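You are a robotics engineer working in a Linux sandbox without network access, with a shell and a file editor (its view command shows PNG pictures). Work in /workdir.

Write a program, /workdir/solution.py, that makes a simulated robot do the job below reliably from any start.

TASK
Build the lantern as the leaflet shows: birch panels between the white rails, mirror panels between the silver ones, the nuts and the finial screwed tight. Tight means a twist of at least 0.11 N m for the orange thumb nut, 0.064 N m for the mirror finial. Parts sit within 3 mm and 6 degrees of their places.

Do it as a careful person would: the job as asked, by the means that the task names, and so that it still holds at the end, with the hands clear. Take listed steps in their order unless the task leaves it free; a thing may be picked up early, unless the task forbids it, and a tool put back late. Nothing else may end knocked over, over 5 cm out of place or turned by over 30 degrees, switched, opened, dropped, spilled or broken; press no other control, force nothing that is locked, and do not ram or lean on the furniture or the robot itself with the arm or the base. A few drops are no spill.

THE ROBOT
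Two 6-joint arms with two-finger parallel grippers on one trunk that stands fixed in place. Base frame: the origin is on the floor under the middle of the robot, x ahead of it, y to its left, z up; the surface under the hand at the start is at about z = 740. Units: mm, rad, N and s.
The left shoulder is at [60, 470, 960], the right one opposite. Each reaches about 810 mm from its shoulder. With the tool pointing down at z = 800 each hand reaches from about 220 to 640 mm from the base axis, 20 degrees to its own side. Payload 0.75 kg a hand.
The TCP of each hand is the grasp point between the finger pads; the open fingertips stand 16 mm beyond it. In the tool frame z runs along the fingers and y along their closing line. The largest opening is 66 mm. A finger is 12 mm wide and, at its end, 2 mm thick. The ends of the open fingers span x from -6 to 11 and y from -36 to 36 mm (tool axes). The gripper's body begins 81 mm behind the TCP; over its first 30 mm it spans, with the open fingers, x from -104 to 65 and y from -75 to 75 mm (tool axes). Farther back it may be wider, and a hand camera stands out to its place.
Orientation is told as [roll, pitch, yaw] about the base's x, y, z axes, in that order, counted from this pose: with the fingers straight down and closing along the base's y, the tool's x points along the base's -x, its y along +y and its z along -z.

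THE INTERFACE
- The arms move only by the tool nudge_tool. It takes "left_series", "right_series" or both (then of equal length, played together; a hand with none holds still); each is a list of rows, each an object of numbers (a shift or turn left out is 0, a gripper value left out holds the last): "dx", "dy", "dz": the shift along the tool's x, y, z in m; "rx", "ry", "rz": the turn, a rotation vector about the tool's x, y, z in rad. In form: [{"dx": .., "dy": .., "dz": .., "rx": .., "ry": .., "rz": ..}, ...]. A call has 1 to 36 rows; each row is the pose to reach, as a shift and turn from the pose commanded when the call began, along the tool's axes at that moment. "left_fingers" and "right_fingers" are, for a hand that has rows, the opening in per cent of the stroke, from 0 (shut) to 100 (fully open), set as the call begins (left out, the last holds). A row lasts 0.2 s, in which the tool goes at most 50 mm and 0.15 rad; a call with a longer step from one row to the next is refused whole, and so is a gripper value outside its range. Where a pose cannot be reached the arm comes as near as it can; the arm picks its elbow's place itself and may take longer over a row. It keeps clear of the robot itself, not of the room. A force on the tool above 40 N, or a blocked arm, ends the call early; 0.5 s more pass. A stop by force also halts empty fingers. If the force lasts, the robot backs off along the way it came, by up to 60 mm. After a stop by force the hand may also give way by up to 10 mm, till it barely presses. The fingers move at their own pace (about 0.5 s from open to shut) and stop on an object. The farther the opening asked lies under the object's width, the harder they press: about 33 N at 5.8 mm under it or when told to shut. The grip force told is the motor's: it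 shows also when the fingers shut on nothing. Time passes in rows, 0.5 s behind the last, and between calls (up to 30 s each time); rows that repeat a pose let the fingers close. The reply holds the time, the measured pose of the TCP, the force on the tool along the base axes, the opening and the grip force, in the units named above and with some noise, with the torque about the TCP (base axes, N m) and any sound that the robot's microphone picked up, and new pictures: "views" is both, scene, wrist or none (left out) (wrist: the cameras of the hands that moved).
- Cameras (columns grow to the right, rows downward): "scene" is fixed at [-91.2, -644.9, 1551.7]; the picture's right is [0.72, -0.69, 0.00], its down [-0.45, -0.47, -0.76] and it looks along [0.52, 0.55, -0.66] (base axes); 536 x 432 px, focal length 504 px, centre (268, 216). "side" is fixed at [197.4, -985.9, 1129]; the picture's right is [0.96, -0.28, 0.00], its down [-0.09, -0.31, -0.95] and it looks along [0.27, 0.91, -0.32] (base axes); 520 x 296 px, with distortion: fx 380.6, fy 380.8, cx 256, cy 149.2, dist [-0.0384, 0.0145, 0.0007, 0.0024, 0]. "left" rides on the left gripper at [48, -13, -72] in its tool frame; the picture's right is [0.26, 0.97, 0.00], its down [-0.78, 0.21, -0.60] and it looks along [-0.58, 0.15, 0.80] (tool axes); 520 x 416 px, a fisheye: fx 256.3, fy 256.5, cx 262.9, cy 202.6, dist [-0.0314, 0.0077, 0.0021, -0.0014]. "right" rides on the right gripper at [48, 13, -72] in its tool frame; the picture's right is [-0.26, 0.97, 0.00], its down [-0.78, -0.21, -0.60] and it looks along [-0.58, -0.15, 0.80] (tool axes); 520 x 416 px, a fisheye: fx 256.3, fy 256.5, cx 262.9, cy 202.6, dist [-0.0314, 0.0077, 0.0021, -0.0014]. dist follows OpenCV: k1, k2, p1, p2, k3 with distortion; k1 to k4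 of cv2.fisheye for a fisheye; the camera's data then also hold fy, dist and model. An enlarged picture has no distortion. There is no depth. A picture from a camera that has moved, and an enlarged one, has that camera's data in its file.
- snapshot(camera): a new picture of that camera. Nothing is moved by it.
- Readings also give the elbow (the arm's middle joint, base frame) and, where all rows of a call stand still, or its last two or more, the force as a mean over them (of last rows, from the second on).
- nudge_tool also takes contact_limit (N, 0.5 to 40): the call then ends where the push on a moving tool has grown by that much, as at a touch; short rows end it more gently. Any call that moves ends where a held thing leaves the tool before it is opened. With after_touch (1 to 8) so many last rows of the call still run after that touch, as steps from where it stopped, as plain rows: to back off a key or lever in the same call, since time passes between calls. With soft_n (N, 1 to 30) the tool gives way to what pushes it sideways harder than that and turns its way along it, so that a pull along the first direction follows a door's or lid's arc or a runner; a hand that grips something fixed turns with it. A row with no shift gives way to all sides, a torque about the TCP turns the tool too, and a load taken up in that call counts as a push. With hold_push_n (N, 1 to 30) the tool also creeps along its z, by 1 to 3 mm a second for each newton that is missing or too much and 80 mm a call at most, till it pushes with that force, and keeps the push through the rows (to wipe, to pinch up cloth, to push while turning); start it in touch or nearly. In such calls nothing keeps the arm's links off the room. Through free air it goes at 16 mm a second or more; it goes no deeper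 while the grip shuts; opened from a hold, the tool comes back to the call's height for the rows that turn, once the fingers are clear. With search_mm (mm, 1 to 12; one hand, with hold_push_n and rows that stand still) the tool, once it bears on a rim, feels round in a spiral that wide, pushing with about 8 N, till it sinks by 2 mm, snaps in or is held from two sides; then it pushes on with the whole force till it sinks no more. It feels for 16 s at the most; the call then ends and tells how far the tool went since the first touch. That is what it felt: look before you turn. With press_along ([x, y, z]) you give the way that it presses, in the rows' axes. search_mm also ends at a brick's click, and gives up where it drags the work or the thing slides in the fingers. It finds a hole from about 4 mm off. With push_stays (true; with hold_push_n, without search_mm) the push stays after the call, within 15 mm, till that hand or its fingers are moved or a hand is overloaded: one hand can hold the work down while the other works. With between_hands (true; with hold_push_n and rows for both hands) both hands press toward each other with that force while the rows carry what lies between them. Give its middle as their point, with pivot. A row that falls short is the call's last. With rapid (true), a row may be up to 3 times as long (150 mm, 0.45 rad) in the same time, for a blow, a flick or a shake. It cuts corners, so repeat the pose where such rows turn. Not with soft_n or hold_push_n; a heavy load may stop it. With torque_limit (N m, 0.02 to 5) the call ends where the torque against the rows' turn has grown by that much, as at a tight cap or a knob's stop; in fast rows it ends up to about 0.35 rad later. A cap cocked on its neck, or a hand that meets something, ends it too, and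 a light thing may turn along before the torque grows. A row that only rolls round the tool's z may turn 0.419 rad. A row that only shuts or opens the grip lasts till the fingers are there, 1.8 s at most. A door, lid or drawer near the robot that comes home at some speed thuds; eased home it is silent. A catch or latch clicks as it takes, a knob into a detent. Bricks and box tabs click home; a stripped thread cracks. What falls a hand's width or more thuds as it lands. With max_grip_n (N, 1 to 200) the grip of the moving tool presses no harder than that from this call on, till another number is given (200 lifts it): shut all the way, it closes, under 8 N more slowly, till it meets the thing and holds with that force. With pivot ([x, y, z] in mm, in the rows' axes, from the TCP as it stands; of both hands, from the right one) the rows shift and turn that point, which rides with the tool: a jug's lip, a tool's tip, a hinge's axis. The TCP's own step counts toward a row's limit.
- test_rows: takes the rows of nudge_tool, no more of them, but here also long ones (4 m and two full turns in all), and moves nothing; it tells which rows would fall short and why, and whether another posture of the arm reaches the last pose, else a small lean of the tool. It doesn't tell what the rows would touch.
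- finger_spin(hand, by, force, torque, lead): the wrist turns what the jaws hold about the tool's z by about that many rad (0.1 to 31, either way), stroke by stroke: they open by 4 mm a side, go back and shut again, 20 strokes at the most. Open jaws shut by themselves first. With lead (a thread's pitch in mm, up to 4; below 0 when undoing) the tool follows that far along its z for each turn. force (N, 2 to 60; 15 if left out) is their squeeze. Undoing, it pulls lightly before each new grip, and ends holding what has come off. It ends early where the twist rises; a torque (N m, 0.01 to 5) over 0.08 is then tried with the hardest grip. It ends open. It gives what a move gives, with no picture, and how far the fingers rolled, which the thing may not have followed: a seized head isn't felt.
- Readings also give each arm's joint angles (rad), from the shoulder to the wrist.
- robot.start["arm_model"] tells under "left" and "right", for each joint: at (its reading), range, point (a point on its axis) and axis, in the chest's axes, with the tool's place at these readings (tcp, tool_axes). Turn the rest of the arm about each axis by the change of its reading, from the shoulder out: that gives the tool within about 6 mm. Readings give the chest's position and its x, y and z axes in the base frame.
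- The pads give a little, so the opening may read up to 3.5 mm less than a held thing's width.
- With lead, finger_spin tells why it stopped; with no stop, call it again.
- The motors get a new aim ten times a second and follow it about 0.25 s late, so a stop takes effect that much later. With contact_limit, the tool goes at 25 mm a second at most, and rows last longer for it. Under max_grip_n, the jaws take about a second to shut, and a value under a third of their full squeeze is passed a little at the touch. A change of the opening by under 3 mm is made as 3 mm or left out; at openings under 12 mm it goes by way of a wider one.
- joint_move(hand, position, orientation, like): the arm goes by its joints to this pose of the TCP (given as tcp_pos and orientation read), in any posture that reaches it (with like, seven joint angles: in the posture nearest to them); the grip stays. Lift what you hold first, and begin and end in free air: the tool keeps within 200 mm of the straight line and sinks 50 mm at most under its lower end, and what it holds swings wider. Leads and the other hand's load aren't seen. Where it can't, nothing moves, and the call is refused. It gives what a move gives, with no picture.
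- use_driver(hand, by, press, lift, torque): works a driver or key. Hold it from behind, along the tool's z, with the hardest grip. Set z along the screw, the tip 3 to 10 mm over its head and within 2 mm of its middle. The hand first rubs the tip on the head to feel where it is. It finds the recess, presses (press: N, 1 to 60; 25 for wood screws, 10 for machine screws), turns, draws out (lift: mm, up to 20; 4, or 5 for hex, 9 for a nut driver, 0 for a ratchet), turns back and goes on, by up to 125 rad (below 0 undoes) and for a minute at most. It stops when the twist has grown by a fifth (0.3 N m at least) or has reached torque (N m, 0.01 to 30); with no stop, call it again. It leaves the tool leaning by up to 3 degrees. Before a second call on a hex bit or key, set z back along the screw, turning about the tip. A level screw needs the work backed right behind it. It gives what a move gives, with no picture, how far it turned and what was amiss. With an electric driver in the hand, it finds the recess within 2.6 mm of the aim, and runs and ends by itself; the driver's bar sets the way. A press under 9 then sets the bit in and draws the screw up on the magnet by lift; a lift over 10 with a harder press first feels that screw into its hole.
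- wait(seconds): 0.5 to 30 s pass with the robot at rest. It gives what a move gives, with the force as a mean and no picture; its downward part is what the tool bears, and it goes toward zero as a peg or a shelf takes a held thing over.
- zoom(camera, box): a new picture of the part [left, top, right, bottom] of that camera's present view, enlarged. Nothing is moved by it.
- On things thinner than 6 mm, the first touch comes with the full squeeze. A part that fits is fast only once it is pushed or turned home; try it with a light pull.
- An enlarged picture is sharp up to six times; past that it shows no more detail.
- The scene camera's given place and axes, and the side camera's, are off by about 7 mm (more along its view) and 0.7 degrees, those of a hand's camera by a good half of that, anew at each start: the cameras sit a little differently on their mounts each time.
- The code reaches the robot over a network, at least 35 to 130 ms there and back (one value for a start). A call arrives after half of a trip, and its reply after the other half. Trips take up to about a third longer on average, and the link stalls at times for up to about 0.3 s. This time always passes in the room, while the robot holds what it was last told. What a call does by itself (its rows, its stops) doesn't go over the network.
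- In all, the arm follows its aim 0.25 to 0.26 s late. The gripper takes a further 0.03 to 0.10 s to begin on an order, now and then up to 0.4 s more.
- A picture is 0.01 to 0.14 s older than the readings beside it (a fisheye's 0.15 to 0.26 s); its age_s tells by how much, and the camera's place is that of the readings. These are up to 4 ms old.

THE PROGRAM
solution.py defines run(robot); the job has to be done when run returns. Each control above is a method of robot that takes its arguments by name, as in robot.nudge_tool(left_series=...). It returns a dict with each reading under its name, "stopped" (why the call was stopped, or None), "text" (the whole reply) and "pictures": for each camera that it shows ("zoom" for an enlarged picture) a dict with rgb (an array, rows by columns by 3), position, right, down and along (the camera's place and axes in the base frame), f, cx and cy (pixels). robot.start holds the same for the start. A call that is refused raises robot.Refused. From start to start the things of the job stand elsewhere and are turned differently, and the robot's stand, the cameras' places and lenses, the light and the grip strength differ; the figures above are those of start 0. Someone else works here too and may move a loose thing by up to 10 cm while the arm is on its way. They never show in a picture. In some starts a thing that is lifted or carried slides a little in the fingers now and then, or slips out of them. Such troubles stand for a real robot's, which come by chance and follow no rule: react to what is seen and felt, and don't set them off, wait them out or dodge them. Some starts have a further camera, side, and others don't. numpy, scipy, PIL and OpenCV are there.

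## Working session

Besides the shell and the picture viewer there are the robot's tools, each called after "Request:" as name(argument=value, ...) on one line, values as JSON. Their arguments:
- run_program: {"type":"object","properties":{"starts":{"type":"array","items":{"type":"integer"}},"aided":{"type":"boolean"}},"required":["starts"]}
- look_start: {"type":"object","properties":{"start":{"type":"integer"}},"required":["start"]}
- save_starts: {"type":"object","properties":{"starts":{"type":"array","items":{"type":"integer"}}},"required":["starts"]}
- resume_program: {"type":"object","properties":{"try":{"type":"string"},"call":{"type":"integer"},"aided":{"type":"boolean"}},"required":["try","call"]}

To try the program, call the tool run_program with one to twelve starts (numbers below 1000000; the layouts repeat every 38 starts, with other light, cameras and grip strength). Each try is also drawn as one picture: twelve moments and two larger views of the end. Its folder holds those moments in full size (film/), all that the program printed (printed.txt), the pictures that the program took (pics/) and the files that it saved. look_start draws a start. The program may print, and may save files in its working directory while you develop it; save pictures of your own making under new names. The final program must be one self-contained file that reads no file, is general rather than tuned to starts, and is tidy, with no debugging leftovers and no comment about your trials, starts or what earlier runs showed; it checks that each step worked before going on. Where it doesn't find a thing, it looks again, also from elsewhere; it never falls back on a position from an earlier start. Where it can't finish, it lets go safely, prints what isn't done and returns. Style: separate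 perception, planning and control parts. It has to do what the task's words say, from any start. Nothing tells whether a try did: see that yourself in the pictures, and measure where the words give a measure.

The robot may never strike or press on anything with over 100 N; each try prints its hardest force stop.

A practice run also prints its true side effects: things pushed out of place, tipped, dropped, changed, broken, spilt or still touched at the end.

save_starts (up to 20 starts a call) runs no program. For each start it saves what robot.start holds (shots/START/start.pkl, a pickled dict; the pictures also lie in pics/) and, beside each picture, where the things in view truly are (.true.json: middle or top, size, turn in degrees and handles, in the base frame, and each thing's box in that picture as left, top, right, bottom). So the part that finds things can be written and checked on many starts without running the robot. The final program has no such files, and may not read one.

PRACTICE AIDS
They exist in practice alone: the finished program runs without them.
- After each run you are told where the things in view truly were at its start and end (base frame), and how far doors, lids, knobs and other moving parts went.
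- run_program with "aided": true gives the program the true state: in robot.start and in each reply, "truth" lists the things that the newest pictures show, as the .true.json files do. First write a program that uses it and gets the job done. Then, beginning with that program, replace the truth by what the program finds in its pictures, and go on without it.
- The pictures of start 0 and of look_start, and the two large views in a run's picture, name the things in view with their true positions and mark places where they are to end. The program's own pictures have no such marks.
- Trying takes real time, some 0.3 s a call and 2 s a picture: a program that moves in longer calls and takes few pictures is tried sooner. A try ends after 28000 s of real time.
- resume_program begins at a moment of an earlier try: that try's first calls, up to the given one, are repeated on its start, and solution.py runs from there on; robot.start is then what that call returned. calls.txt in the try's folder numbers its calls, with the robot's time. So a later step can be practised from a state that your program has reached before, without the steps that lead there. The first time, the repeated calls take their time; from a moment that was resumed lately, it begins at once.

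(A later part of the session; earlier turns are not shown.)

View /workdir/runs/021_start169/film.png

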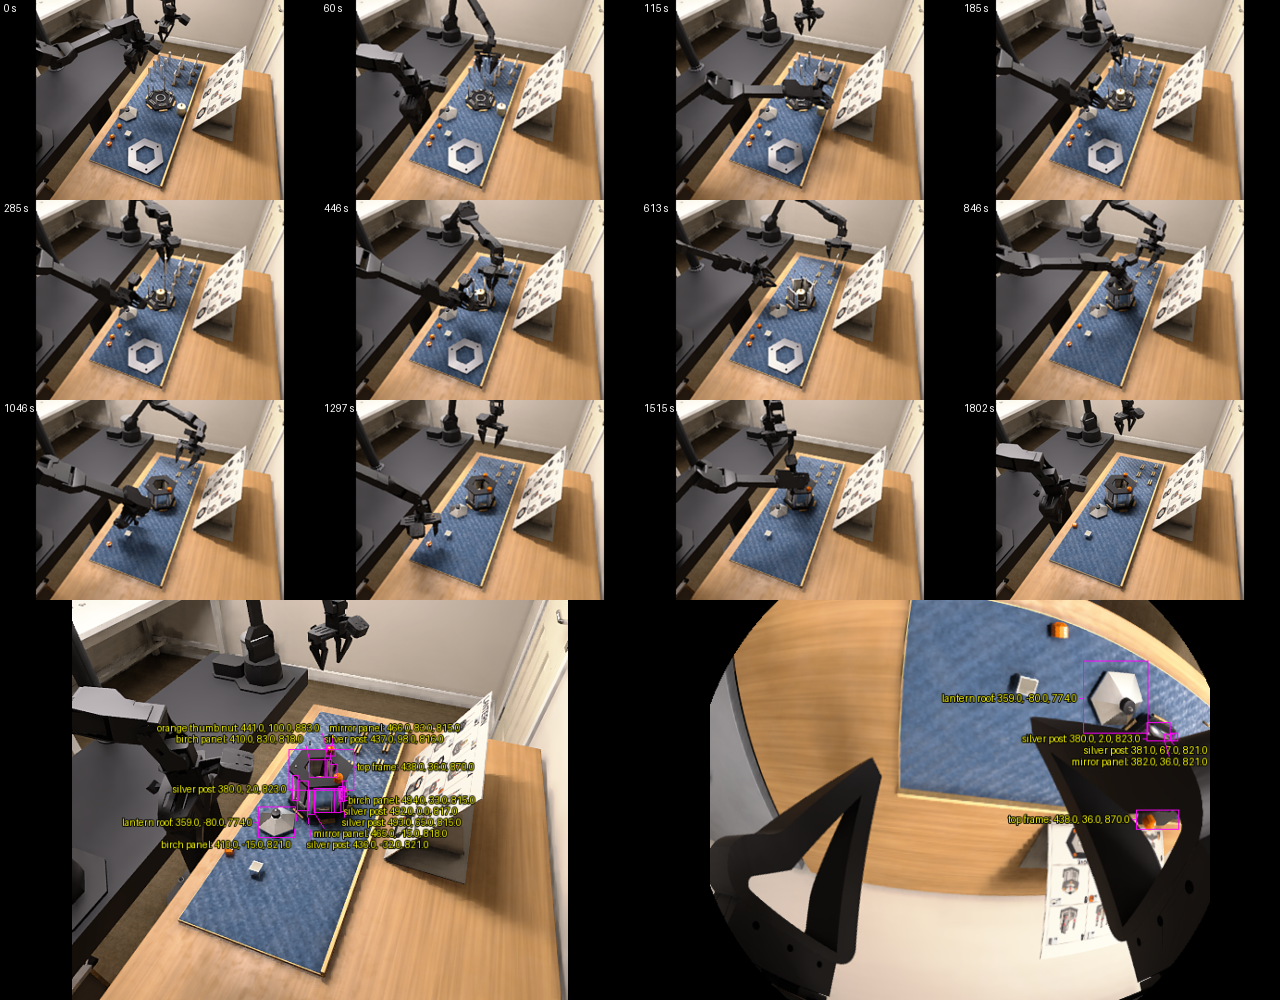

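```bash
cd /workdir; ls; wc -l src/*
```

```text
build.sh
bundle.py
cam.py
dev
fb2.py
fb3.py
fing.py
fing2.py
fitbase.py
kin1.py
mont.py
pics
rd.py
runs
shots
show.py
solution.py
src
src_old_handover
src_v1
src_v2
src_v3
src_v4
src_v4b
src_v5
start0
sysid.py
t1.py
t2.py
t3.py
tmp
   183 src/a_geometry.py
   111 src/b_robot.py
    53 src/c_edges.py
   249 src/d_kit.py
   214 src/e_vision.py
   107 src/f_calibration.py
   403 src/g_finding.py
   251 src/h_world.py
   241 src/i_grasps.py
   168 src/k_control.py
   253 src/l_arm.py
   126 src/m_start.py
   122 src/n_look.py
   316 src/o_build.py
  2797 total
```

```bash
cd /workdir; cat src/o_build.py
```

```text
# ======================================================================
# The job: taking parts and putting them in their places
# ======================================================================

class Handler(Lookout):
    """Takes a part up and puts it down, checking each step."""

    HOVER, PROBE, CAUGHT = 9., 5.5, 1.5
    PULLS, GIVE = (4.5, 2.5, 2.5), 2.5
    # Where a part is tried on the mouth of its place: away from the arm's shoulder and across that.
    PECKS = ((0, 0), (0, 0), (-1.5, 0), (1.3, 0), (-0.7, 1.3), (-0.7, -1.3), (0.7, 1.3), (0.7, -1.3))

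    def take(self, move):
        """Picks a part up. Returns the arm that holds it."""
        thing, take = move.thing, move.take
        arm, way = self.arms[take.side], pickup(thing.kind, thing.pose).way
        rise = min(way[-1][1], 50.)
        thing.pose = take.pose
        self.world.failed_stances.append(take)
        self.go(arm, arm.readings(shift(z=rise) @ take.tool), [take.tool], opening=STROKE, rest=1)
        self.check_on(arm, thing)
        tool = thing.pose @ inverse(take.pose) @ take.tool
        if gap(tool, take.tool)[0] > 8 or gap(tool, take.tool)[1] > 25 * DEG:
            self.world.failed_stances.pop()
            raise Trouble("the %s has moved" % thing.kind.name)
        arm.drive.work_fingers(take.opening)
        arm.glide(shift(z=rise - 8) @ tool, shift(z=self.HOVER) @ tool, speed=45.)
        arm.aim(PAD, apply(tool, PAD), self.HOVER, min(1., (take.opening - take.grasp.width) / 14))
        arm.dip(PAD, apply(tool, PAD)[2])
        if thing.kind in PANELS and toppled(thing.pose):
            arm.dip(PAD, apply(tool, PAD)[2] - self.PROBE)
            arm.drive.relax()
        arm.grip()
        note("gripped", arm.drive.opening, tw(inverse(tool) @ arm.tool), self.link.reply[arm.side + "_finger_force"])
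        if not arm.feels(take.grasp.width) or arm.drive.opening > take.grasp.width + 3:
            arm.let_go(take.opening)
            raise Lost(thing, "the fingers missed the %s" % thing.kind.name)
        self.world.lift(thing)
        self.world.failed_stances.clear()
        arm.load = Load(thing, inverse(take.grasp.tool), take.grasp)
        if in_lantern(thing.pose):
            arm.drive.relax()
            arm.glide(shift(z=way[0][1]) @ arm.goal, speed=30.)
        arm.glide(*(along(thing.pose, *step) @ tool for step in way), speed=45.)
        return arm

    def put(self, arm, places):
        """Puts what a hand holds at the first of some places that it can reach."""
        thing = arm.load.thing
        place, put = self.bring(arm, places)
        screw = self.engage(arm, place, put) if place.mouth else None
        if screw:
            self.tighten(arm, screw)
        else:
            self.lower(arm, place, put.pose)
        arm.drive.relax()
        thing.pose = screw.pose(screw.angle, 0) if screw else place.pose
        thing.placed = screw is not None
        self.world.things.append(thing)
        arm.let_go(put.opening)
        arm.back_out(45.)
        arm.drive.work_fingers(STROKE)
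        self.confirm(thing)

    def bring(self, arm, places):
        """Carries a held part to just short of a place, and measures it there. Returns the place and the stance."""
        for _ in range(3):
            place, put = plan_put(self.world, arm.side, arm.load, places)
            tools = [arm.holding(pose) for pose in way_in(place, put) + swept(put)]
            self.go(arm, arm.readings(tools[0]), tools)
            self.watch(arm, place, put.pose, tools)
            arm.glide(arm.holding(last_look(place, put)), speed=70., rest=1)
            self.check_load(arm, inverse(arm.load.grasp.tool))
            if gap(arm.holding(put.pose), put.tool)[0] < 6:
                return place, put
            arm.back_out()
        raise Trouble("the %s doesn't keep still in the hand" % place.kind.name)

    def watch(self, arm, place, pose, tools):
        """Sets the other arm's camera where it sees a part meet its place, clear of some poses of the tool."""
        watcher, kind = arm.other, place.kind
        room = self.world.room(watcher.side, [Hand(arm.side, arm.readings(tool), STROKE, arm.load) for tool in tools])
        meeting = at_height(pose, (place.mouth or pose[2, 3]) + self.HOVER)
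        points = apply(meeting, kind.skin[kind.skin[:, 2] < 12])
        tool = arm.holding(meeting)
        blockers = Solids.join([self.world.solids(), hand_solids(arm.side, arm.load.grasp.width).at(tool)])
        sight = points.mean(0) - (tool @ self.calibration.mount[arm.side])[:3, 3]
        sight /= np.linalg.norm(sight)
        options = watch_postures(room, points, blockers, sight)
        camera = watcher.tool @ self.calibration.mount[watcher.side]
        ray = apply(inverse(camera), points.mean(0))
        sees = ray[1] < 0.25 * ray[2] and np.hypot(*ray[:2]) < 0.6 * ray[2]
        merit = watch_merit(camera, points, blockers, sight) if sees else -np.inf
        if room.clearance(watcher.tool, STROKE) < 15:
            merit = None
        note("watch", [round(option[0], 1) for option in options], merit)
        for other_merit, q in options:
            if merit is not None and merit > other_merit - 0.3:
                return
            if watcher.can_travel(q):
                return watcher.travel(q, opening=STROKE)
            note("watch blocked", other_merit)
        if merit is None:
            self.park(watcher)

    def engage(self, arm, place, put):
        """Brings a held part down till its place has caught it. On a thread it returns the screw."""
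        hover, at_first = at_height(put.pose, place.mouth + self.HOVER + 1), arm.load.in_hand
        arm.glide(arm.holding(last_look(place, put)), arm.holding(hover), speed=45.)
        for offset in self.PECKS:
            depth = self.peck(arm, place, put.pose, offset)
            if not put.sweep and depth > self.CAUGHT:
                return None
            if put.sweep and -1.5 < depth < 3.5:
                screw = Screw(arm, put)
                screw.start()
                if self.thread_holds(arm, place):
                    return screw
            arm.glide(shift(z=hover[2, 3] - arm.held[2, 3]) @ arm.tool, arm.holding(hover), speed=45., rest=1)
            self.check_load(arm, at_first)
            if gap(arm.held, hover)[1] > 1 * DEG or gap(arm.held, hover)[0] > 3:
                arm.glide(arm.holding(hover), speed=40.)
        arm.glide(*(arm.holding(pose) for pose in way_in(place, put)[-2::-1]), speed=45.)
        raise Trouble("the %s doesn't go into its place" % place.kind.name)

    def peck(self, arm, place, pose, offset):
        """Sets a held part on the mouth of its place with a light push. Returns how deep it has sunk in."""
        tip = arm.load.in_hand[:3, 3]
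        aside = apply(turn_z(heading(pose[:3, 3] - self.calibration.shoulder(arm.side))), (*offset, 0))
        arm.aim(tip, np.r_[(pose[:3, 3] + aside)[:2], place.mouth + 1], self.HOVER, 0.5)
        arm.dip(tip, place.mouth - self.PROBE)
        bevel = 1.5 if place.kind in PANELS else 0.3
        if not place.kind.thread and -bevel < place.mouth - arm.held[2, 3] <= self.CAUGHT:
            arm.dip(tip, arm.held[2, 3] - 4)
        note("PECK", place.kind.name, offset, arm.held[:3, 3] - [*pose[:2, 3], place.mouth], tw(inverse(pose) @ arm.held)[3:])
        return place.mouth - arm.held[2, 3] if np.linalg.norm((arm.held - pose)[:2, 3]) < 6 else -np.inf

    def thread_holds(self, arm, place):
        """Tries a thread with a growing pull: the hand is held back, or the loose part under it comes along."""
        before = arm.held[2, 3]
        for pull in self.PULLS:
            arm.dip(arm.load.in_hand[:3, 3], arm.held[2, 3] + pull)
            rise = arm.held[2, 3] - before
            note("PULL", rise)
            if rise > self.GIVE:
                break
        if rise > self.GIVE and place.on:
            carrier, = self.world.placed(place.on)
            seen = self.check_place(carrier)
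            rise -= 0. if seen is None else seen[2, 3] - carrier.pose[2, 3]
        return rise <= self.GIVE

    def tighten(self, arm, screw):
        """Drives a caught screw home. Where the fingers come off, it makes sure of the part and goes on."""
        thing, arm.load = arm.load.thing, None
        for _ in range(3):
            try:
                return screw.drive_home()
            except Trouble:
                note("TROUBLE", sys.exc_info()[1])
                arm.let_go(screw.put.opening)
                arm.back_out()
            screw.hold, screw.left = screw.grasp.tool, max(screw.left, 0)
            self.go(arm, arm.readings(screw.tool(30.)), rest=1)
            thing.pose = screw.pose(screw.angle, screw.left)
            if self.check_place(thing) is None:
                raise Lost(thing, "the %s has come off its thread" % thing.kind.name)
            arm.glide(screw.tool(screw.RAISE), speed=30.)
        arm.back_out()
        raise Hopeless("the %s can't be screwed tight" % thing.kind.name)

    def lower(self, arm, place, pose):
        """Lowers a held part, stage by stage, to a pose. If that is on its seat, it is pressed on lightly."""
        end = min(arm.held[2, 3], pose[2, 3] - (3 if pose[2, 3] < place.pose[2, 3] + 1 else 0))
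        for _ in range(2):
            height = np.inf
            while height > end and arm.held[2, 3] < height + 8:
                height = max(end, arm.held[2, 3] - 28 if arm.held[2, 3] > end + 34 else end)
                arm.glide(arm.holding(at_height(pose, height)), speed=35.)
                note("lower", height, arm.held[:3, 3] - pose[:3, 3], tw(inverse(pose) @ arm.held)[3:], self.link.reply[arm.side + "_force"])
            off = (arm.held - pose)[:3, 3]
            if off[2] < (2.2 if place.mouth else 4.) and np.hypot(*off[:2]) < 4:
                return
            arm.drive.relax()
            self.check_load(arm, arm.load.in_hand)
        raise Trouble("the %s doesn't go down to its seat" % place.kind.name)

    def confirm(self, thing):
        """Looks at a part that has been let go.

        If it is neither to be seen there nor anywhere round about, it is where the hand felt it to be.
        """
        seen = self.check_place(thing, 0.6 if thing.placed else 0.45)
        others = len(self.world.loose(thing.kind)) - 1
        if thing.placed:
            if seen is not None and seen[2, 3] > thing.pose[2, 3] + 3:
                print("The %s is tight, but seems to stand too high." % thing.kind.name)
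        elif seen is not None:
            thing.pose = seen if in_lantern(seen) else thing.pose
        else:
            self.world.things.remove(thing)
            self.search(thing.pose[:3, 3], [self.SURE])
            if len(self.world.loose(thing.kind)) <= others:
                self.world.things.append(thing)


class Builder(Handler):
    """Works through the leaflet."""

    TRIES = 9

    def __init__(self, robot):
        super().__init__(robot)
        self.todo = None

    def persist(self, step, tries, seat=None):
        """Repeats a step till it says that it is through, putting right what goes wrong in between."""
        trouble = None
        for _ in range(tries):
            try:
                if trouble:
                    self.recover(trouble, seat)
                trouble = None
                checkpoint(self, seat and seat.kind.name)
                if step():
                    return
            except Trouble as error:
                trouble = error
                note("TROUBLE", trouble)
        raise Hopeless(trouble or "too many tries")

    def recover(self, trouble, seat):
        """Takes the hands up and, if a part has got lost, looks for it: in its seat, then round about."""
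        if isinstance(trouble, Lost) and trouble.thing in self.world.things:
            self.world.things.remove(trouble.thing)
        for arm in sorted(self.arms.values(), key=lambda arm: -arm.tool[2, 3]):
            arm.back_out()
        if isinstance(trouble, Lost):
            near_seat = in_lantern(trouble.thing.pose) and not seat.kind.thread
            seen = self.check_place(Thing(seat.kind, seat.pose), 0.6) if near_seat else None
            if seen is None:
                self.search(trouble.thing.pose[:3, 3])
            else:
                self.world.things.append(Thing(seat.kind, seen))

    def prepare(self):
        self.wake()
        views = []
        for side in ("right", "left"):
            views += self.calibrate(self.arms[side], first=not views)
            self.park(self.arms[side])
        far = self.world.from_robot((1, 0.2, 0))
        self.todo = [seat for step in leaflet(white_sides(views))
                     for seat in sorted(step, key=lambda seat: -seat.pose[:3, 3] @ far)]
        self.world.slots = [seat for seat in self.todo if seat.kind in PANELS]
        self.survey(views[::4], fallen=False)
        return True

    def build(self):
        while self.todo:
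            seat = self.located(self.todo[0])
            self.persist(lambda: self.advance(seat), self.TRIES, seat)
            self.todo.pop(0)

    def located(self, seat):
        """A seat where the part that carries it has come to sit."""
        if seat.on is None:
            return seat
        carrier, = self.world.placed(seat.on)
        aside = apply(carrier.pose, (0, 0, seat.pose[2, 3] - carrier.pose[2, 3]))[:2]
        return seat._replace(pose=shift(*aside) @ seat.pose)

    def filled(self, seat):
        for thing in self.world.loose(seat.kind):
            thing.placed = not seat.kind.thread and sits_in(seat, thing.pose)
        return any(gap(thing.pose, seat.pose)[0] < 8 for thing in self.world.placed(seat.kind))

    def advance(self, seat):
        """Makes one move toward filling a seat. True if it is filled."""
        arm = next((arm for arm in self.arms.values() if arm.load), None)
        if arm:
            self.put(arm, [seat] + refuges(self.world, seat.kind))
        elif not self.filled(seat):
            if not self.world.loose(seat.kind):
                self.survey()
            if not self.world.loose(seat.kind):
                raise Hopeless("no %s is to be found" % seat.kind.name)
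            move = plan_next(self.world, seat)
            note("PLAN", seat.kind.name, move.take.side, move.cost, np.arccos(-move.put.tool[2, 2]) / DEG, move.place is seat, move.place.pose[:3, 3], move.put.sweep / DEG, move.put.lead / DEG, apply(move.put.grasp.tool, PAD)[2])
            self.put(self.take(move), [move.place])
        return self.filled(seat)

    def withdraw(self):
        """Sets down what a hand still holds, and takes both hands clear."""
        for arm in sorted(self.arms.values(), key=lambda arm: (not arm.load, -arm.tool[2, 3])):
            try:
                if arm.load:
                    self.put(arm, refuges(self.world, arm.load.thing.kind))
                self.go(arm, self.parking(arm))
            except Trouble as trouble:
                print("The %s hand stays where it is: %s." % (arm.side, trouble))


def run(robot):
    builder = Builder(robot)
    try:
        builder.persist(builder.prepare, 2)
        builder.build()
        print("The lantern is built.")
    except (Hopeless, Trouble) as reason:
        undone = Counter(KIT) - Counter(thing.kind for thing in builder.world.placed())
        print("Not finished: %s. Not in place: %s." % (reason, ", ".join("%d x %s" % (count, kind.name)
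                                                                         for kind, count in undone.items())))
    builder.withdraw()
```

```bash
cd /workdir; cat src/l_arm.py src/m_start.py src/n_look.py
```

```text
class Arm:
    """One arm with its hand and camera, working in the world's axes."""

    PAD_GIVE = 4.5

    def __init__(self, link, side, world):
        self.link, self.side, self.world = link, side, world
        self.drive = Drive(link, side)
        self.lens = View(link.robot.start["pictures"][side])
        self.other = self.load = None

    @property
    def calibration(self):
        return self.world.calibration

    @property
    def tool(self):
        return self.calibration.tool(self.side, self.drive.q)

    @property
    def goal(self):
        return self.calibration.tool(self.side, self.drive.goal)

    @property
    def held(self):
        """The pose of what the hand holds."""
        return self.tool @ self.load.in_hand

    def holding(self, pose):
        """The tool's pose at which what the hand holds is at a pose."""
        return pose @ inverse(self.load.in_hand)

    @property
    def hand(self):
        return Hand(self.side, self.drive.q, self.drive.opening, self.load)

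    def room(self, *without, alone=False):
        return self.world.room(self.side, [] if alone else [self.other.hand], without)

    def readings(self, tool):
        q = self.calibration.readings(self.side, tool)
        if q is None:
            raise Trouble("a pose is out of reach")
        return q

    def line(self, *tools):
        """The postures along straight lines through poses of the tool."""
        path = []
        for start, end in zip((self.goal, *tools), tools):
            count = int(max(np.array(gap(start, end)) / [8, 0.05])) + 1
            path += [self.readings(blend(start, end, step / count)) for step in range(1, count + 1)]
        return path

    def feels(self, width):
        """Whether the shut fingers have something of a width between them."""
        return self.drive.opening > max(1., width - self.PAD_GIVE)

    def _check(self, reply):
        """Raises what went wrong in a move, if anything did."""
        if self.load and not self.feels(self.load.grasp.width):
            lost, self.load = self.load.thing, None
            lost.pose = self.tool
            raise Lost(lost, "the %s slipped out of the fingers" % lost.kind.name)
        if reply["stopped"]:
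            raise Trouble("the %s arm was stopped: %s" % (self.side, reply["stopped"]))

    def follow(self, path, **options):
        self._check(self.drive.follow(path, **options))

    def glide(self, *tools, **options):
        """Goes along straight lines through poses of the tool."""
        self.follow(self.line(*tools), **options)

    def can_travel(self, q):
        return self.room().route(self.drive.goal, q, STROKE, self.load) is not None

    def travel(self, q, opening=None, **options):
        """Goes to a posture by a free way."""
        widest = max(self.drive.opening, opening or 0)
        route = self.room().route(self.drive.goal, q, widest, self.load)
        if route is None:
            raise Blocked("no free way for the %s arm" % self.side)
        self.follow(route, opening=opening, **options)
        off = np.abs(self.drive.q - q).max()
        note("travel", self.side, len(route), off * 1e3, self.drive.sure)
        if off > 0.04 or not self.drive.sure:
            self.drive.restart(q)

    def _step_to(self, point, target):
        """The turns of the three big joints that take a point of the hand to a target."""
        q, step = self.drive.q, np.zeros(6)
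        for _ in range(3):
            tool = self.calibration.tool(self.side, q + step)
            slopes = tool[:3, :3] @ (adjoint(shift(*-point)) @ jacobian(self.side, q + step))[:3, :3]
            step[:3] += np.linalg.solve(slopes, target - apply(tool, point))
        return step, slopes

    def aim(self, point, target, hover, tolerance, tries=8):
        """Sets a point of the hand over a target, so that the shoulder alone can take it there.

        Only the shoulder moves without jerks, and the wrist's joints are the worst.
        """
        for _ in range(tries):
            step, slopes = self._step_to(point, target)
            sideways = slopes[:2] - np.outer(slopes[:2, 1], slopes[2] / slopes[2, 1])
            misses = np.linalg.norm(sideways, axis=0) * np.abs(step[:3])
            height = slopes[2, 1] * -step[1]
            note("aim", self.side, misses * np.sign(step[:3]), height)
            step[:3] *= misses > np.array([0.7, np.inf, 1.]) * tolerance
            if abs(height - hover) > hover / 2:
                step[1] = (hover - height) / slopes[2, 1]
            if not step.any():
                break
            self._check(self.drive.trim(step))

    def dip(self, point, height):
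        """Takes a point of the hand to a height with the shoulder alone."""
        here = apply(self.tool, point)
        rate = self._step_to(point, here)[1][2, 1]
        step = np.array([0, (height - here[2]) / rate, 0, 0, 0, 0])
        self._check(self.drive.trim(step, rows=1 + int(abs(height - here[2]) / 4)))

    def grip(self, force=FULL_GRIP):
        self.drive.work_fingers(0., max_grip_n=force)

    def let_go(self, opening):
        self.load = None
        self.drive.work_fingers(opening)

    def back_out(self, by=None):
        """Goes straight up from wherever the hand is."""
        self.drive.relax()
        self.drive.follow(self.room().climb(self.drive.goal, self.drive.opening, self.load, by), speed=55.)

    def twist(self, axis):
        """The torque that is read about the vertical through a point (N m), the joints' friction included."""
        force, torque = (self.calibration.root[:3, :3] @ self.link.reply[self.side + name]
                         for name in ("_force", "_wrist_torque"))
        return (torque + np.cross(self.tool[:3, 3] - axis, force) / 1000)[2]

    def view_of(self, picture):
        q = self.drive.q
        tool = self.calibration.tool(self.side, q)
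        blockers = [fingers(self.drive.opening).grown(1.5).at(tool),
                    hand_solids(self.other.side, self.other.drive.opening).grown(1.5).at(self.other.tool)]
        view = View(picture, tool @ self.calibration.mount[self.side], self.calibration.camera_cov(self.side, q),
                    Solids.join(blockers))
        view.side, view.q = self.side, q
        return view

    def wide_picture(self):
        return self.link.call("snapshot", camera=self.side)["pictures"][self.side]

    def wide_view(self):
        return self.view_of(self.wide_picture())

    def close_view(self, points):
        """An enlarged view that takes in the given points, as far as the camera can."""
        pixels = self.lens.pixels(apply(inverse(self.calibration.camera(self.side, self.drive.q)), points))
        size = np.array(self.lens.rgb.shape[1::-1])
        low, high = np.clip(pixels.min(0), 0, size), np.clip(pixels.max(0), 0, size)
        half = np.clip((high - low).max() / 2 + 6, 42, size.min() / 2)
        middle = np.clip((low + high) / 2, half, size - half)
        frame = np.r_[middle - half, middle + half].tolist()
        return self.view_of(self.link.call("zoom", camera=self.side, box=frame)["pictures"]["zoom"])


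class Screw:
    """Turns a threaded part down stroke by stroke, clockwise as seen from above.

    `angle` is how far the hand has turned within its sweep and `left` how far the part has yet to
    turn, both in degrees. The last strokes end with the fingers slipping, so the grip sets the twist.
    """

    TEST, OVERRUN = 30, 540
    PUSH, RAISE = 5., 1.5
    FAST, SLOW = 1.4, 0.4

    def __init__(self, arm, put):
        self.arm, self.put, self.kind, self.grasp = arm, put, arm.load.thing.kind, arm.load.grasp
        self.thread, self.hold, self.sweep = self.kind.thread, inverse(arm.load.in_hand), round(put.sweep / DEG)
        self.angle, self.left = round(put.lead / DEG), self.thread.turn

    def pose(self, angle, left):
        return shift(z=self.thread.pitch * max(left, 0) / 360) @ self.put.pose @ turn_z(self.put.lead - angle * DEG)

    def tool(self, over):
        return shift(z=over) @ self.pose(self.angle, self.left) @ self.hold

    def _swing(self, angle, left, over, **options):
        count = 2 + abs(angle - self.angle) // 6
        steps = np.linspace((self.angle, self.left), (angle, left), count)
        path = [self.arm.readings(shift(z=over) @ self.pose(*step) @ self.hold) for step in steps]
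        self.angle, self.left = angle, left
        self.arm.follow(path, **options)

    def start(self):
        """Turns the part a little under a light push, for the thread to catch."""
        by = min(round(CATCH_STEPS * SWEEP_STEP / DEG), self.sweep - self.angle)
        self._swing(self.angle + by, self.left - by, -self.PUSH, speed=80.)

    def turn(self, by, spin):
        """Grips the part and turns it on."""
        by = min(by, self.sweep - self.angle)
        wait = 2 if self.thread.grip == FULL_GRIP else 4
        self._swing(self.angle + by, self.left - by, 0., spin=spin, wait=wait, opening=0., max_grip_n=self.thread.grip)
        note("stroke", self.angle, self.left, self.arm.drive.opening, self.arm.twist(self.put.pose[:3, 3]), (self.arm.tool @ inverse(self.hold))[:3, 3] - self.pose(self.angle, self.left)[:3, 3])
        if not self.arm.feels(self.grasp.width):
            raise Trouble("the fingers came off the %s" % self.kind.name)

    def turn_back(self):
        """Lets go, and turns back to the first angle at which the fingers fit on the part again."""
        self.hold = self.grasp.tool
        angle = self.angle % (360 // self.kind.folds) if self.kind.folds else 0
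        self._swing(angle, self.left, self.RAISE, spin=self.FAST, wait=2, opening=self.put.opening)
        note("back", (self.arm.tool @ inverse(self.hold))[:3, 3] - self.pose(self.angle, self.left)[:3, 3])

    def run_down(self):
        wrist = np.linalg.norm(apply(self.hold, (0, 0, -HAND))[:2])
        while self.left > 0:
            if self.angle == self.sweep:
                self.turn_back()
            self.turn(self.left, min(self.FAST, np.sqrt(110 / (wrist + 1))))

    def tighten_round(self):
        """Tight once two short strokes have taken the twist, over what the same stroke reads with open fingers."""
        axis, passed = self.put.pose[:3, 3], 0
        self.turn_back()
        self._swing(self.TEST, self.left, 0., spin=self.SLOW)
        idle = self.arm.twist(axis)
        while passed < 2 and self.left > -self.OVERRUN:
            self.turn_back()
            self.turn(self.TEST, self.SLOW)
            note("twist", self.arm.twist(axis) - idle, idle)
            passed += self.arm.twist(axis) - idle > self.thread.twist
        return passed == 2

    def tighten_square(self):
        """Tight once the part stays behind and its corners force the fingers apart."""
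        while self.left > -self.OVERRUN:
            if self.angle == self.sweep:
                self.turn_back()
            self.turn(self.TEST, self.SLOW)
            if self.arm.drive.opening > self.grasp.width + 1.5:
                return True
        return False

    def drive_home(self):
        self.run_down()
        if not (self.tighten_square() if self.kind.folds else self.tighten_round()):
            raise Trouble("the %s doesn't get tight" % self.kind.name)


# ======================================================================
# The job: getting one's bearings
# ======================================================================

MAT_LEVEL = 750.
# Swing, tilt and roll of the tool (degrees) and the camera's distance for the views of the base.
CALIBRATION_VIEWS = ((0, 15, 0, 250), (0, 15, 70, 230), (-10, 25, 130, 230), (35, 30, -20, 240),
                     (0, 15, -70, 230), (-35, 30, 20, 240), (0, 42, 0, 250))


class Bench:
    """Both arms, and what is known about the table."""

    def __init__(self, robot):
        self.link = Link(robot)
        self.world = World(Calibration(shift(450, 0, MAT_LEVEL)))
        self.arms = {side: Arm(self.link, side, self.world) for side in SIDES}
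        self.arms["left"].other, self.arms["right"].other = self.arms["right"], self.arms["left"]

    @property
    def calibration(self):
        return self.world.calibration

    @staticmethod
    def high_posture(side, swing, reach, tilt):
        """A posture high over the table, swung from straight ahead toward the other arm."""
        azimuth = SIGN[side] * swing * DEG
        place = SHOULDER[side] + [reach * np.cos(azimuth), reach * np.sin(azimuth), 50]
        return backward(side, shift(*place) @ lean(azimuth, tilt * DEG))

    def parking(self, arm):
        return self.high_posture(arm.side, 25, 330, 5)

    def park(self, arm):
        arm.travel(self.parking(arm))

    def go(self, arm, q, then=(), **options):
        """Takes an arm to a posture. The other gives way if it bars that, or the tool's poses after it."""
        room = arm.room()
        if any(room.elbow_room(tool) < 15 for tool in (self.calibration.tool(arm.side, q), *then)):
            self.park(arm.other)
        try:
            arm.travel(q, **options)
        except Blocked:
            self.park(arm.other)
            arm.travel(q, **options)

    def wake(self):
        for arm in self.arms.values():
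            arm.drive.restart(self.parking(arm))

    def spot_base(self, arm):
        """Looks for the base from high up. Returns the view, and the base's pose in it."""
        for swing, reach, tilt in ((52, 520, 20), (35, 500, 15), (70, 540, 25), (50, 400, 10), (52, 600, 35)):
            arm.drive.follow([self.high_posture(arm.side, swing, reach, tilt)], opening=STROKE, rest=2)
            view = arm.wide_view()
            view.cov = np.zeros((6, 6))
            base = find_base(view, 0.)
            if base is not None:
                return view, base
        raise Trouble("the base isn't to be seen")

    def adopt_base(self, view, base):
        """Makes the base's axes the world's, with the long rods where the model has them."""
        view = copy.copy(view)
        view.pose, view.blockers = inverse(base) @ view.pose, view.blockers.at(inverse(base))
        if long_rods_swapped([view]):
            base = base @ turn_z(60 * DEG)
        base = inverse(self.calibration.root) @ base
        self.world.calibration = Calibration(shift(*base[:2, 3], MAT_LEVEL) @ turn_z(heading(base[:2, 0])))

    def anchor(self, view, doubtful=None):
        """Corrects a view's camera pose by the lantern in it, and learns from that. True if it could.

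        A `doubtful` thing is left out of the lantern, and so is what may lie behind it.
        """
        loose, root = [thing for thing in self.world.things if not thing.placed], self.calibration.root
        lantern = Assembly([thing for thing in self.world.placed() if thing is not doubtful])
        probe = view.among(*(thing.solids for thing in loose), *([doubtful.solids.grown(2)] if doubtful else []))
        probe.cov = np.zeros((6, 6))
        result = fit(lantern, np.eye(4), carry(view.pose, view.cov), [probe])
        note("anchor", view.side, result.match, result.count, to_twist(result.pose) / [1, 1, 1, DEG, DEG, DEG])
        keep("anchor", views=[probe], kind=lantern, pose=result.pose, guess=np.eye(4), cov=carry(view.pose, view.cov)) if len(self.world.placed()) > 1 else None
        if result.match < 0.48 or result.count < 50:
            return False
        view.pose, view.blockers = inverse(result.pose) @ view.pose, view.blockers.at(inverse(result.pose))
        view.cov = carry(inverse(view.pose), result.cov)
        self.calibration.saw_base(view.side, view.q, view.pose,
                                  adjoint(view.pose).T @ result.information @ adjoint(view.pose))
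        for thing in loose:
            thing.pose = self.calibration.root @ inverse(root) @ thing.pose
        return True

    def renewed(self, view):
        """A view with its camera's pose as the calibration now has it."""
        pose = self.calibration.camera(view.side, view.q)
        view = copy.copy(view)
        view.blockers = view.blockers.at(pose @ inverse(view.pose))
        view.pose, view.cov = pose, self.calibration.camera_cov(view.side, view.q)
        return view

    def calibrate(self, arm, first):
        """Shows an arm's camera the base from several sides. Returns those views."""
        view, base = self.spot_base(arm)
        camera = inverse(base) @ view.pose
        if first:
            self.adopt_base(view, base)
        expected = self.calibration.camera(arm.side, view.q)
        camera = min((turn_z(k * 60 * DEG) @ camera for k in range(6)), key=lambda pose: gap(pose, expected)[1])
        self.calibration.saw_base(arm.side, view.q, camera, np.linalg.inv(carry(inverse(camera), spread(0.6, 0.4))))
        views, pictures = [], []
        for swing, tilt, roll, distance in CALIBRATION_VIEWS:
            q = look_posture(arm.room(), (0, 0, PLATE_TOP), distance, *np.array([swing, tilt, roll]) * DEG)
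            if q is not None:
                arm.travel(q, rest=1)
                pictures.append(arm.wide_picture())
                view = arm.view_of(pictures[-1])
                if self.anchor(view):
                    views.append(view)
        mount = find_mount(arm.side, pictures) if len(views) >= 4 else None
        if mount is None:
            raise Trouble("the %s camera could not be calibrated" % arm.side)
        self.calibration.saw_fingers(arm.side, *mount)
        return views


# ======================================================================
# The job: looking for parts and at them
# ======================================================================

class Lookout(Bench):
    """Finds the parts, and measures them on the mat, in the hand and in their places."""

    SURVEY = {"right": ((-110, -30), (-110, -200), (-110, -380), (90, -380), (90, -200), (90, -30)),
              "left": ((-110, 30), (-110, 200), (-110, 350), (90, 350), (90, 200), (90, 30))}
    TABLE = box((-220, 200), (-490, 430), (0,))
    OFF_TABLE = box((-900, -235), (-900, 900), (-50, 200))
    # The merits at which a fallen part counts as found: the longer the search, the less is asked.
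    SURE, LIKELY, MAYBE = 1.3, 1.15, 1.02
    # The rounds of a survey: the camera's distance, its swing (degrees), an offset of the spots, and that merit.
    ROUNDS = ((340, 0, 0, LIKELY), (270, 25, 45, LIKELY), (290, -25, -45, MAYBE))

    def missing(self):
        things = self.world.things + [arm.load.thing for arm in self.arms.values() if arm.load]
        return Counter(KIT) - Counter(thing.kind for thing in things)

    def look_over(self, arm, spots, distance, swing=0.):
        views = []
        for spot in spots:
            q = look_posture(arm.room(alone=True), spot, distance, swing, -5 * DEG)
            if q is not None:
                self.go(arm, q, opening=STROKE, rest=1)
                views.append(arm.wide_view())
                self.anchor(views[-1])
        return views

    def strike_out(self, views):
        """Forgets the loose parts that the views show to be gone."""
        for thing in [thing for kind in KIT for thing in self.world.loose(kind)]:
            among = [self.renewed(view).among(self.world.solids([thing])) for view in views]
            result = fit_resting(thing.kind, thing.pose, among, 2., rests_flat(thing.kind, thing.pose))
            note("still", thing.kind.name, result.match, result.count) if result.match < 0.5 and result.count else None
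            if result.count > 100 and result.match < 0.35:
                self.world.things.remove(thing)

    def take_stock(self, views, region, least_fallen=None):
        """Adds the missing parts that the views show in a region, with fallen ones if a merit is given for them."""
        views, world = [self.renewed(view) for view in views], self.world
        keep("stock", views=views, region=region, wanted=self.missing(), things=world.things, root=self.calibration.root, truth=Dev.truth)
        among = [view.among(world.parts()) for view in views]
        taken = Solids.join([world.parts(), Solids.of([world.from_robot(self.OFF_TABLE)])])
        for kind, pose in find_things(among, region, self.missing(), taken, least_fallen):
            world.things.append(Thing(kind, pose))
            if kind in STANDS and not least_fallen:
                world.things.append(Thing(STANDS[kind], pose))
        note("missing", {kind.name: count for kind, count in self.missing().items()})

    def survey(self, views=(), fallen=True):
        """Looks over the whole table, again from elsewhere while something is missing."""
        views = list(views)
        for distance, swing, offset, merit in self.ROUNDS:
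            for side, arm in self.arms.items():
                spots = self.world.from_robot([(x + offset / 2, y + offset, 0) for x, y in self.SURVEY[side]])
                views += self.look_over(arm, spots, distance, swing * DEG)
            if fallen:
                self.strike_out(views[-16:])
            self.take_stock(views[-16:], self.world.from_robot(self.TABLE), merit if fallen else None)
            if not self.missing():
                break

    def search(self, place, merits=(SURE, LIKELY)):
        """Looks round a place for what is missing, from farther afield for each merit."""
        arm = min(self.arms.values(), key=lambda arm: np.linalg.norm(place - self.calibration.shoulder(arm.side)))
        views, middle = [], np.r_[place[:2], 0]
        for merit, (radius, turn, swing) in zip(merits, ((80., 0, 0), (125., 45, 25))):
            if self.missing():
                views += self.look_over(arm, middle + corners(4, radius, 0., turn * DEG), 280., swing * DEG)
                self.take_stock(views, middle + box((-2, 2), (-2, 2), (0,)) * radius, merit)

    def check_on(self, arm, thing):
        """Measures a loose part with the camera of the hand that is about to take it."""
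        kind = thing.kind
        if any(sits_in(slot, thing.pose) for slot in self.world.slots):
            if self.check_place(thing, 0.35) is None:
                raise Lost(thing, "the %s isn't in its slot" % kind.name)
            thing.pose = levelled(thing.pose, FLOOR)
            return
        view = arm.close_view(apply(thing.pose, kind.skin * [1.1, 1.1, 1])).among(self.world.solids([thing]))
        result = fit_seen(kind, thing.pose, view)
        note("seen", kind.name, result.match, result.worst, result.count, tw(inverse(thing.pose) @ result.pose))
        keep("seen", views=[view], kind=kind, pose=result.pose, guess=thing.pose)
        if result.match < 0.45 or result.count < 20 or result.worst < 0.2 and not upright(thing.pose):
            raise Lost(thing, "the %s isn't where it was" % kind.name)
        thing.pose = levelled(result.pose) if upright(result.pose) else result.pose

    def close_views(self, thing):
        """Both cameras' enlarged views of a part. At the lantern they take that in too, and are anchored on it."""
        points, views = apply(thing.pose, thing.kind.skin * [1.2, 1.2, 1.1]), []
        if in_lantern(thing.pose):
            points = np.vstack([points] + [other.solids.points for other in self.world.placed()])
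            self.calibration.allow_slip()
        for arm in self.arms.values():
            view = arm.close_view(points)
            if in_lantern(thing.pose):
                self.anchor(view, thing)
            views.append(view.among(self.world.solids([thing])))
        return views

    def check_load(self, arm, reference):
        """Measures how a part sits in a hand, where it may have slid from a reference pose."""
        thing = arm.load.thing
        thing.pose = arm.held
        views = self.close_views(thing)
        result = fit_held(thing.kind, arm.tool, slid(reference, arm.load.in_hand), views)
        note("held", thing.kind.name, result.match, result.count, result.pose[:3, 3] - arm.held[:3, 3], tw(inverse(arm.held) @ result.pose)[3:], np.sqrt(np.diag(result.cov))[:3])
        keep("held", views=views, kind=thing.kind, pose=result.pose, guess=arm.held, tool=arm.tool)
        if result.match > 0.4 and result.count > 15:
            arm.load = arm.load._replace(in_hand=inverse(arm.tool) @ result.pose)

    def check_place(self, thing, least_match=0.45):
        """Measures a part that has been let go. Returns its pose, or None if it isn't about where it should be."""
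        views = self.close_views(thing)
        result = fit_placed(thing.kind, thing.pose, views)
        note("placed", thing.kind.name, result.match, result.count, tw(inverse(thing.pose) @ result.pose), np.sqrt(np.diag(result.cov))[:3])
        keep("placed", views=views, kind=thing.kind, pose=result.pose, guess=thing.pose)
        return result.pose if result.match > least_match and result.count > 15 else None
```

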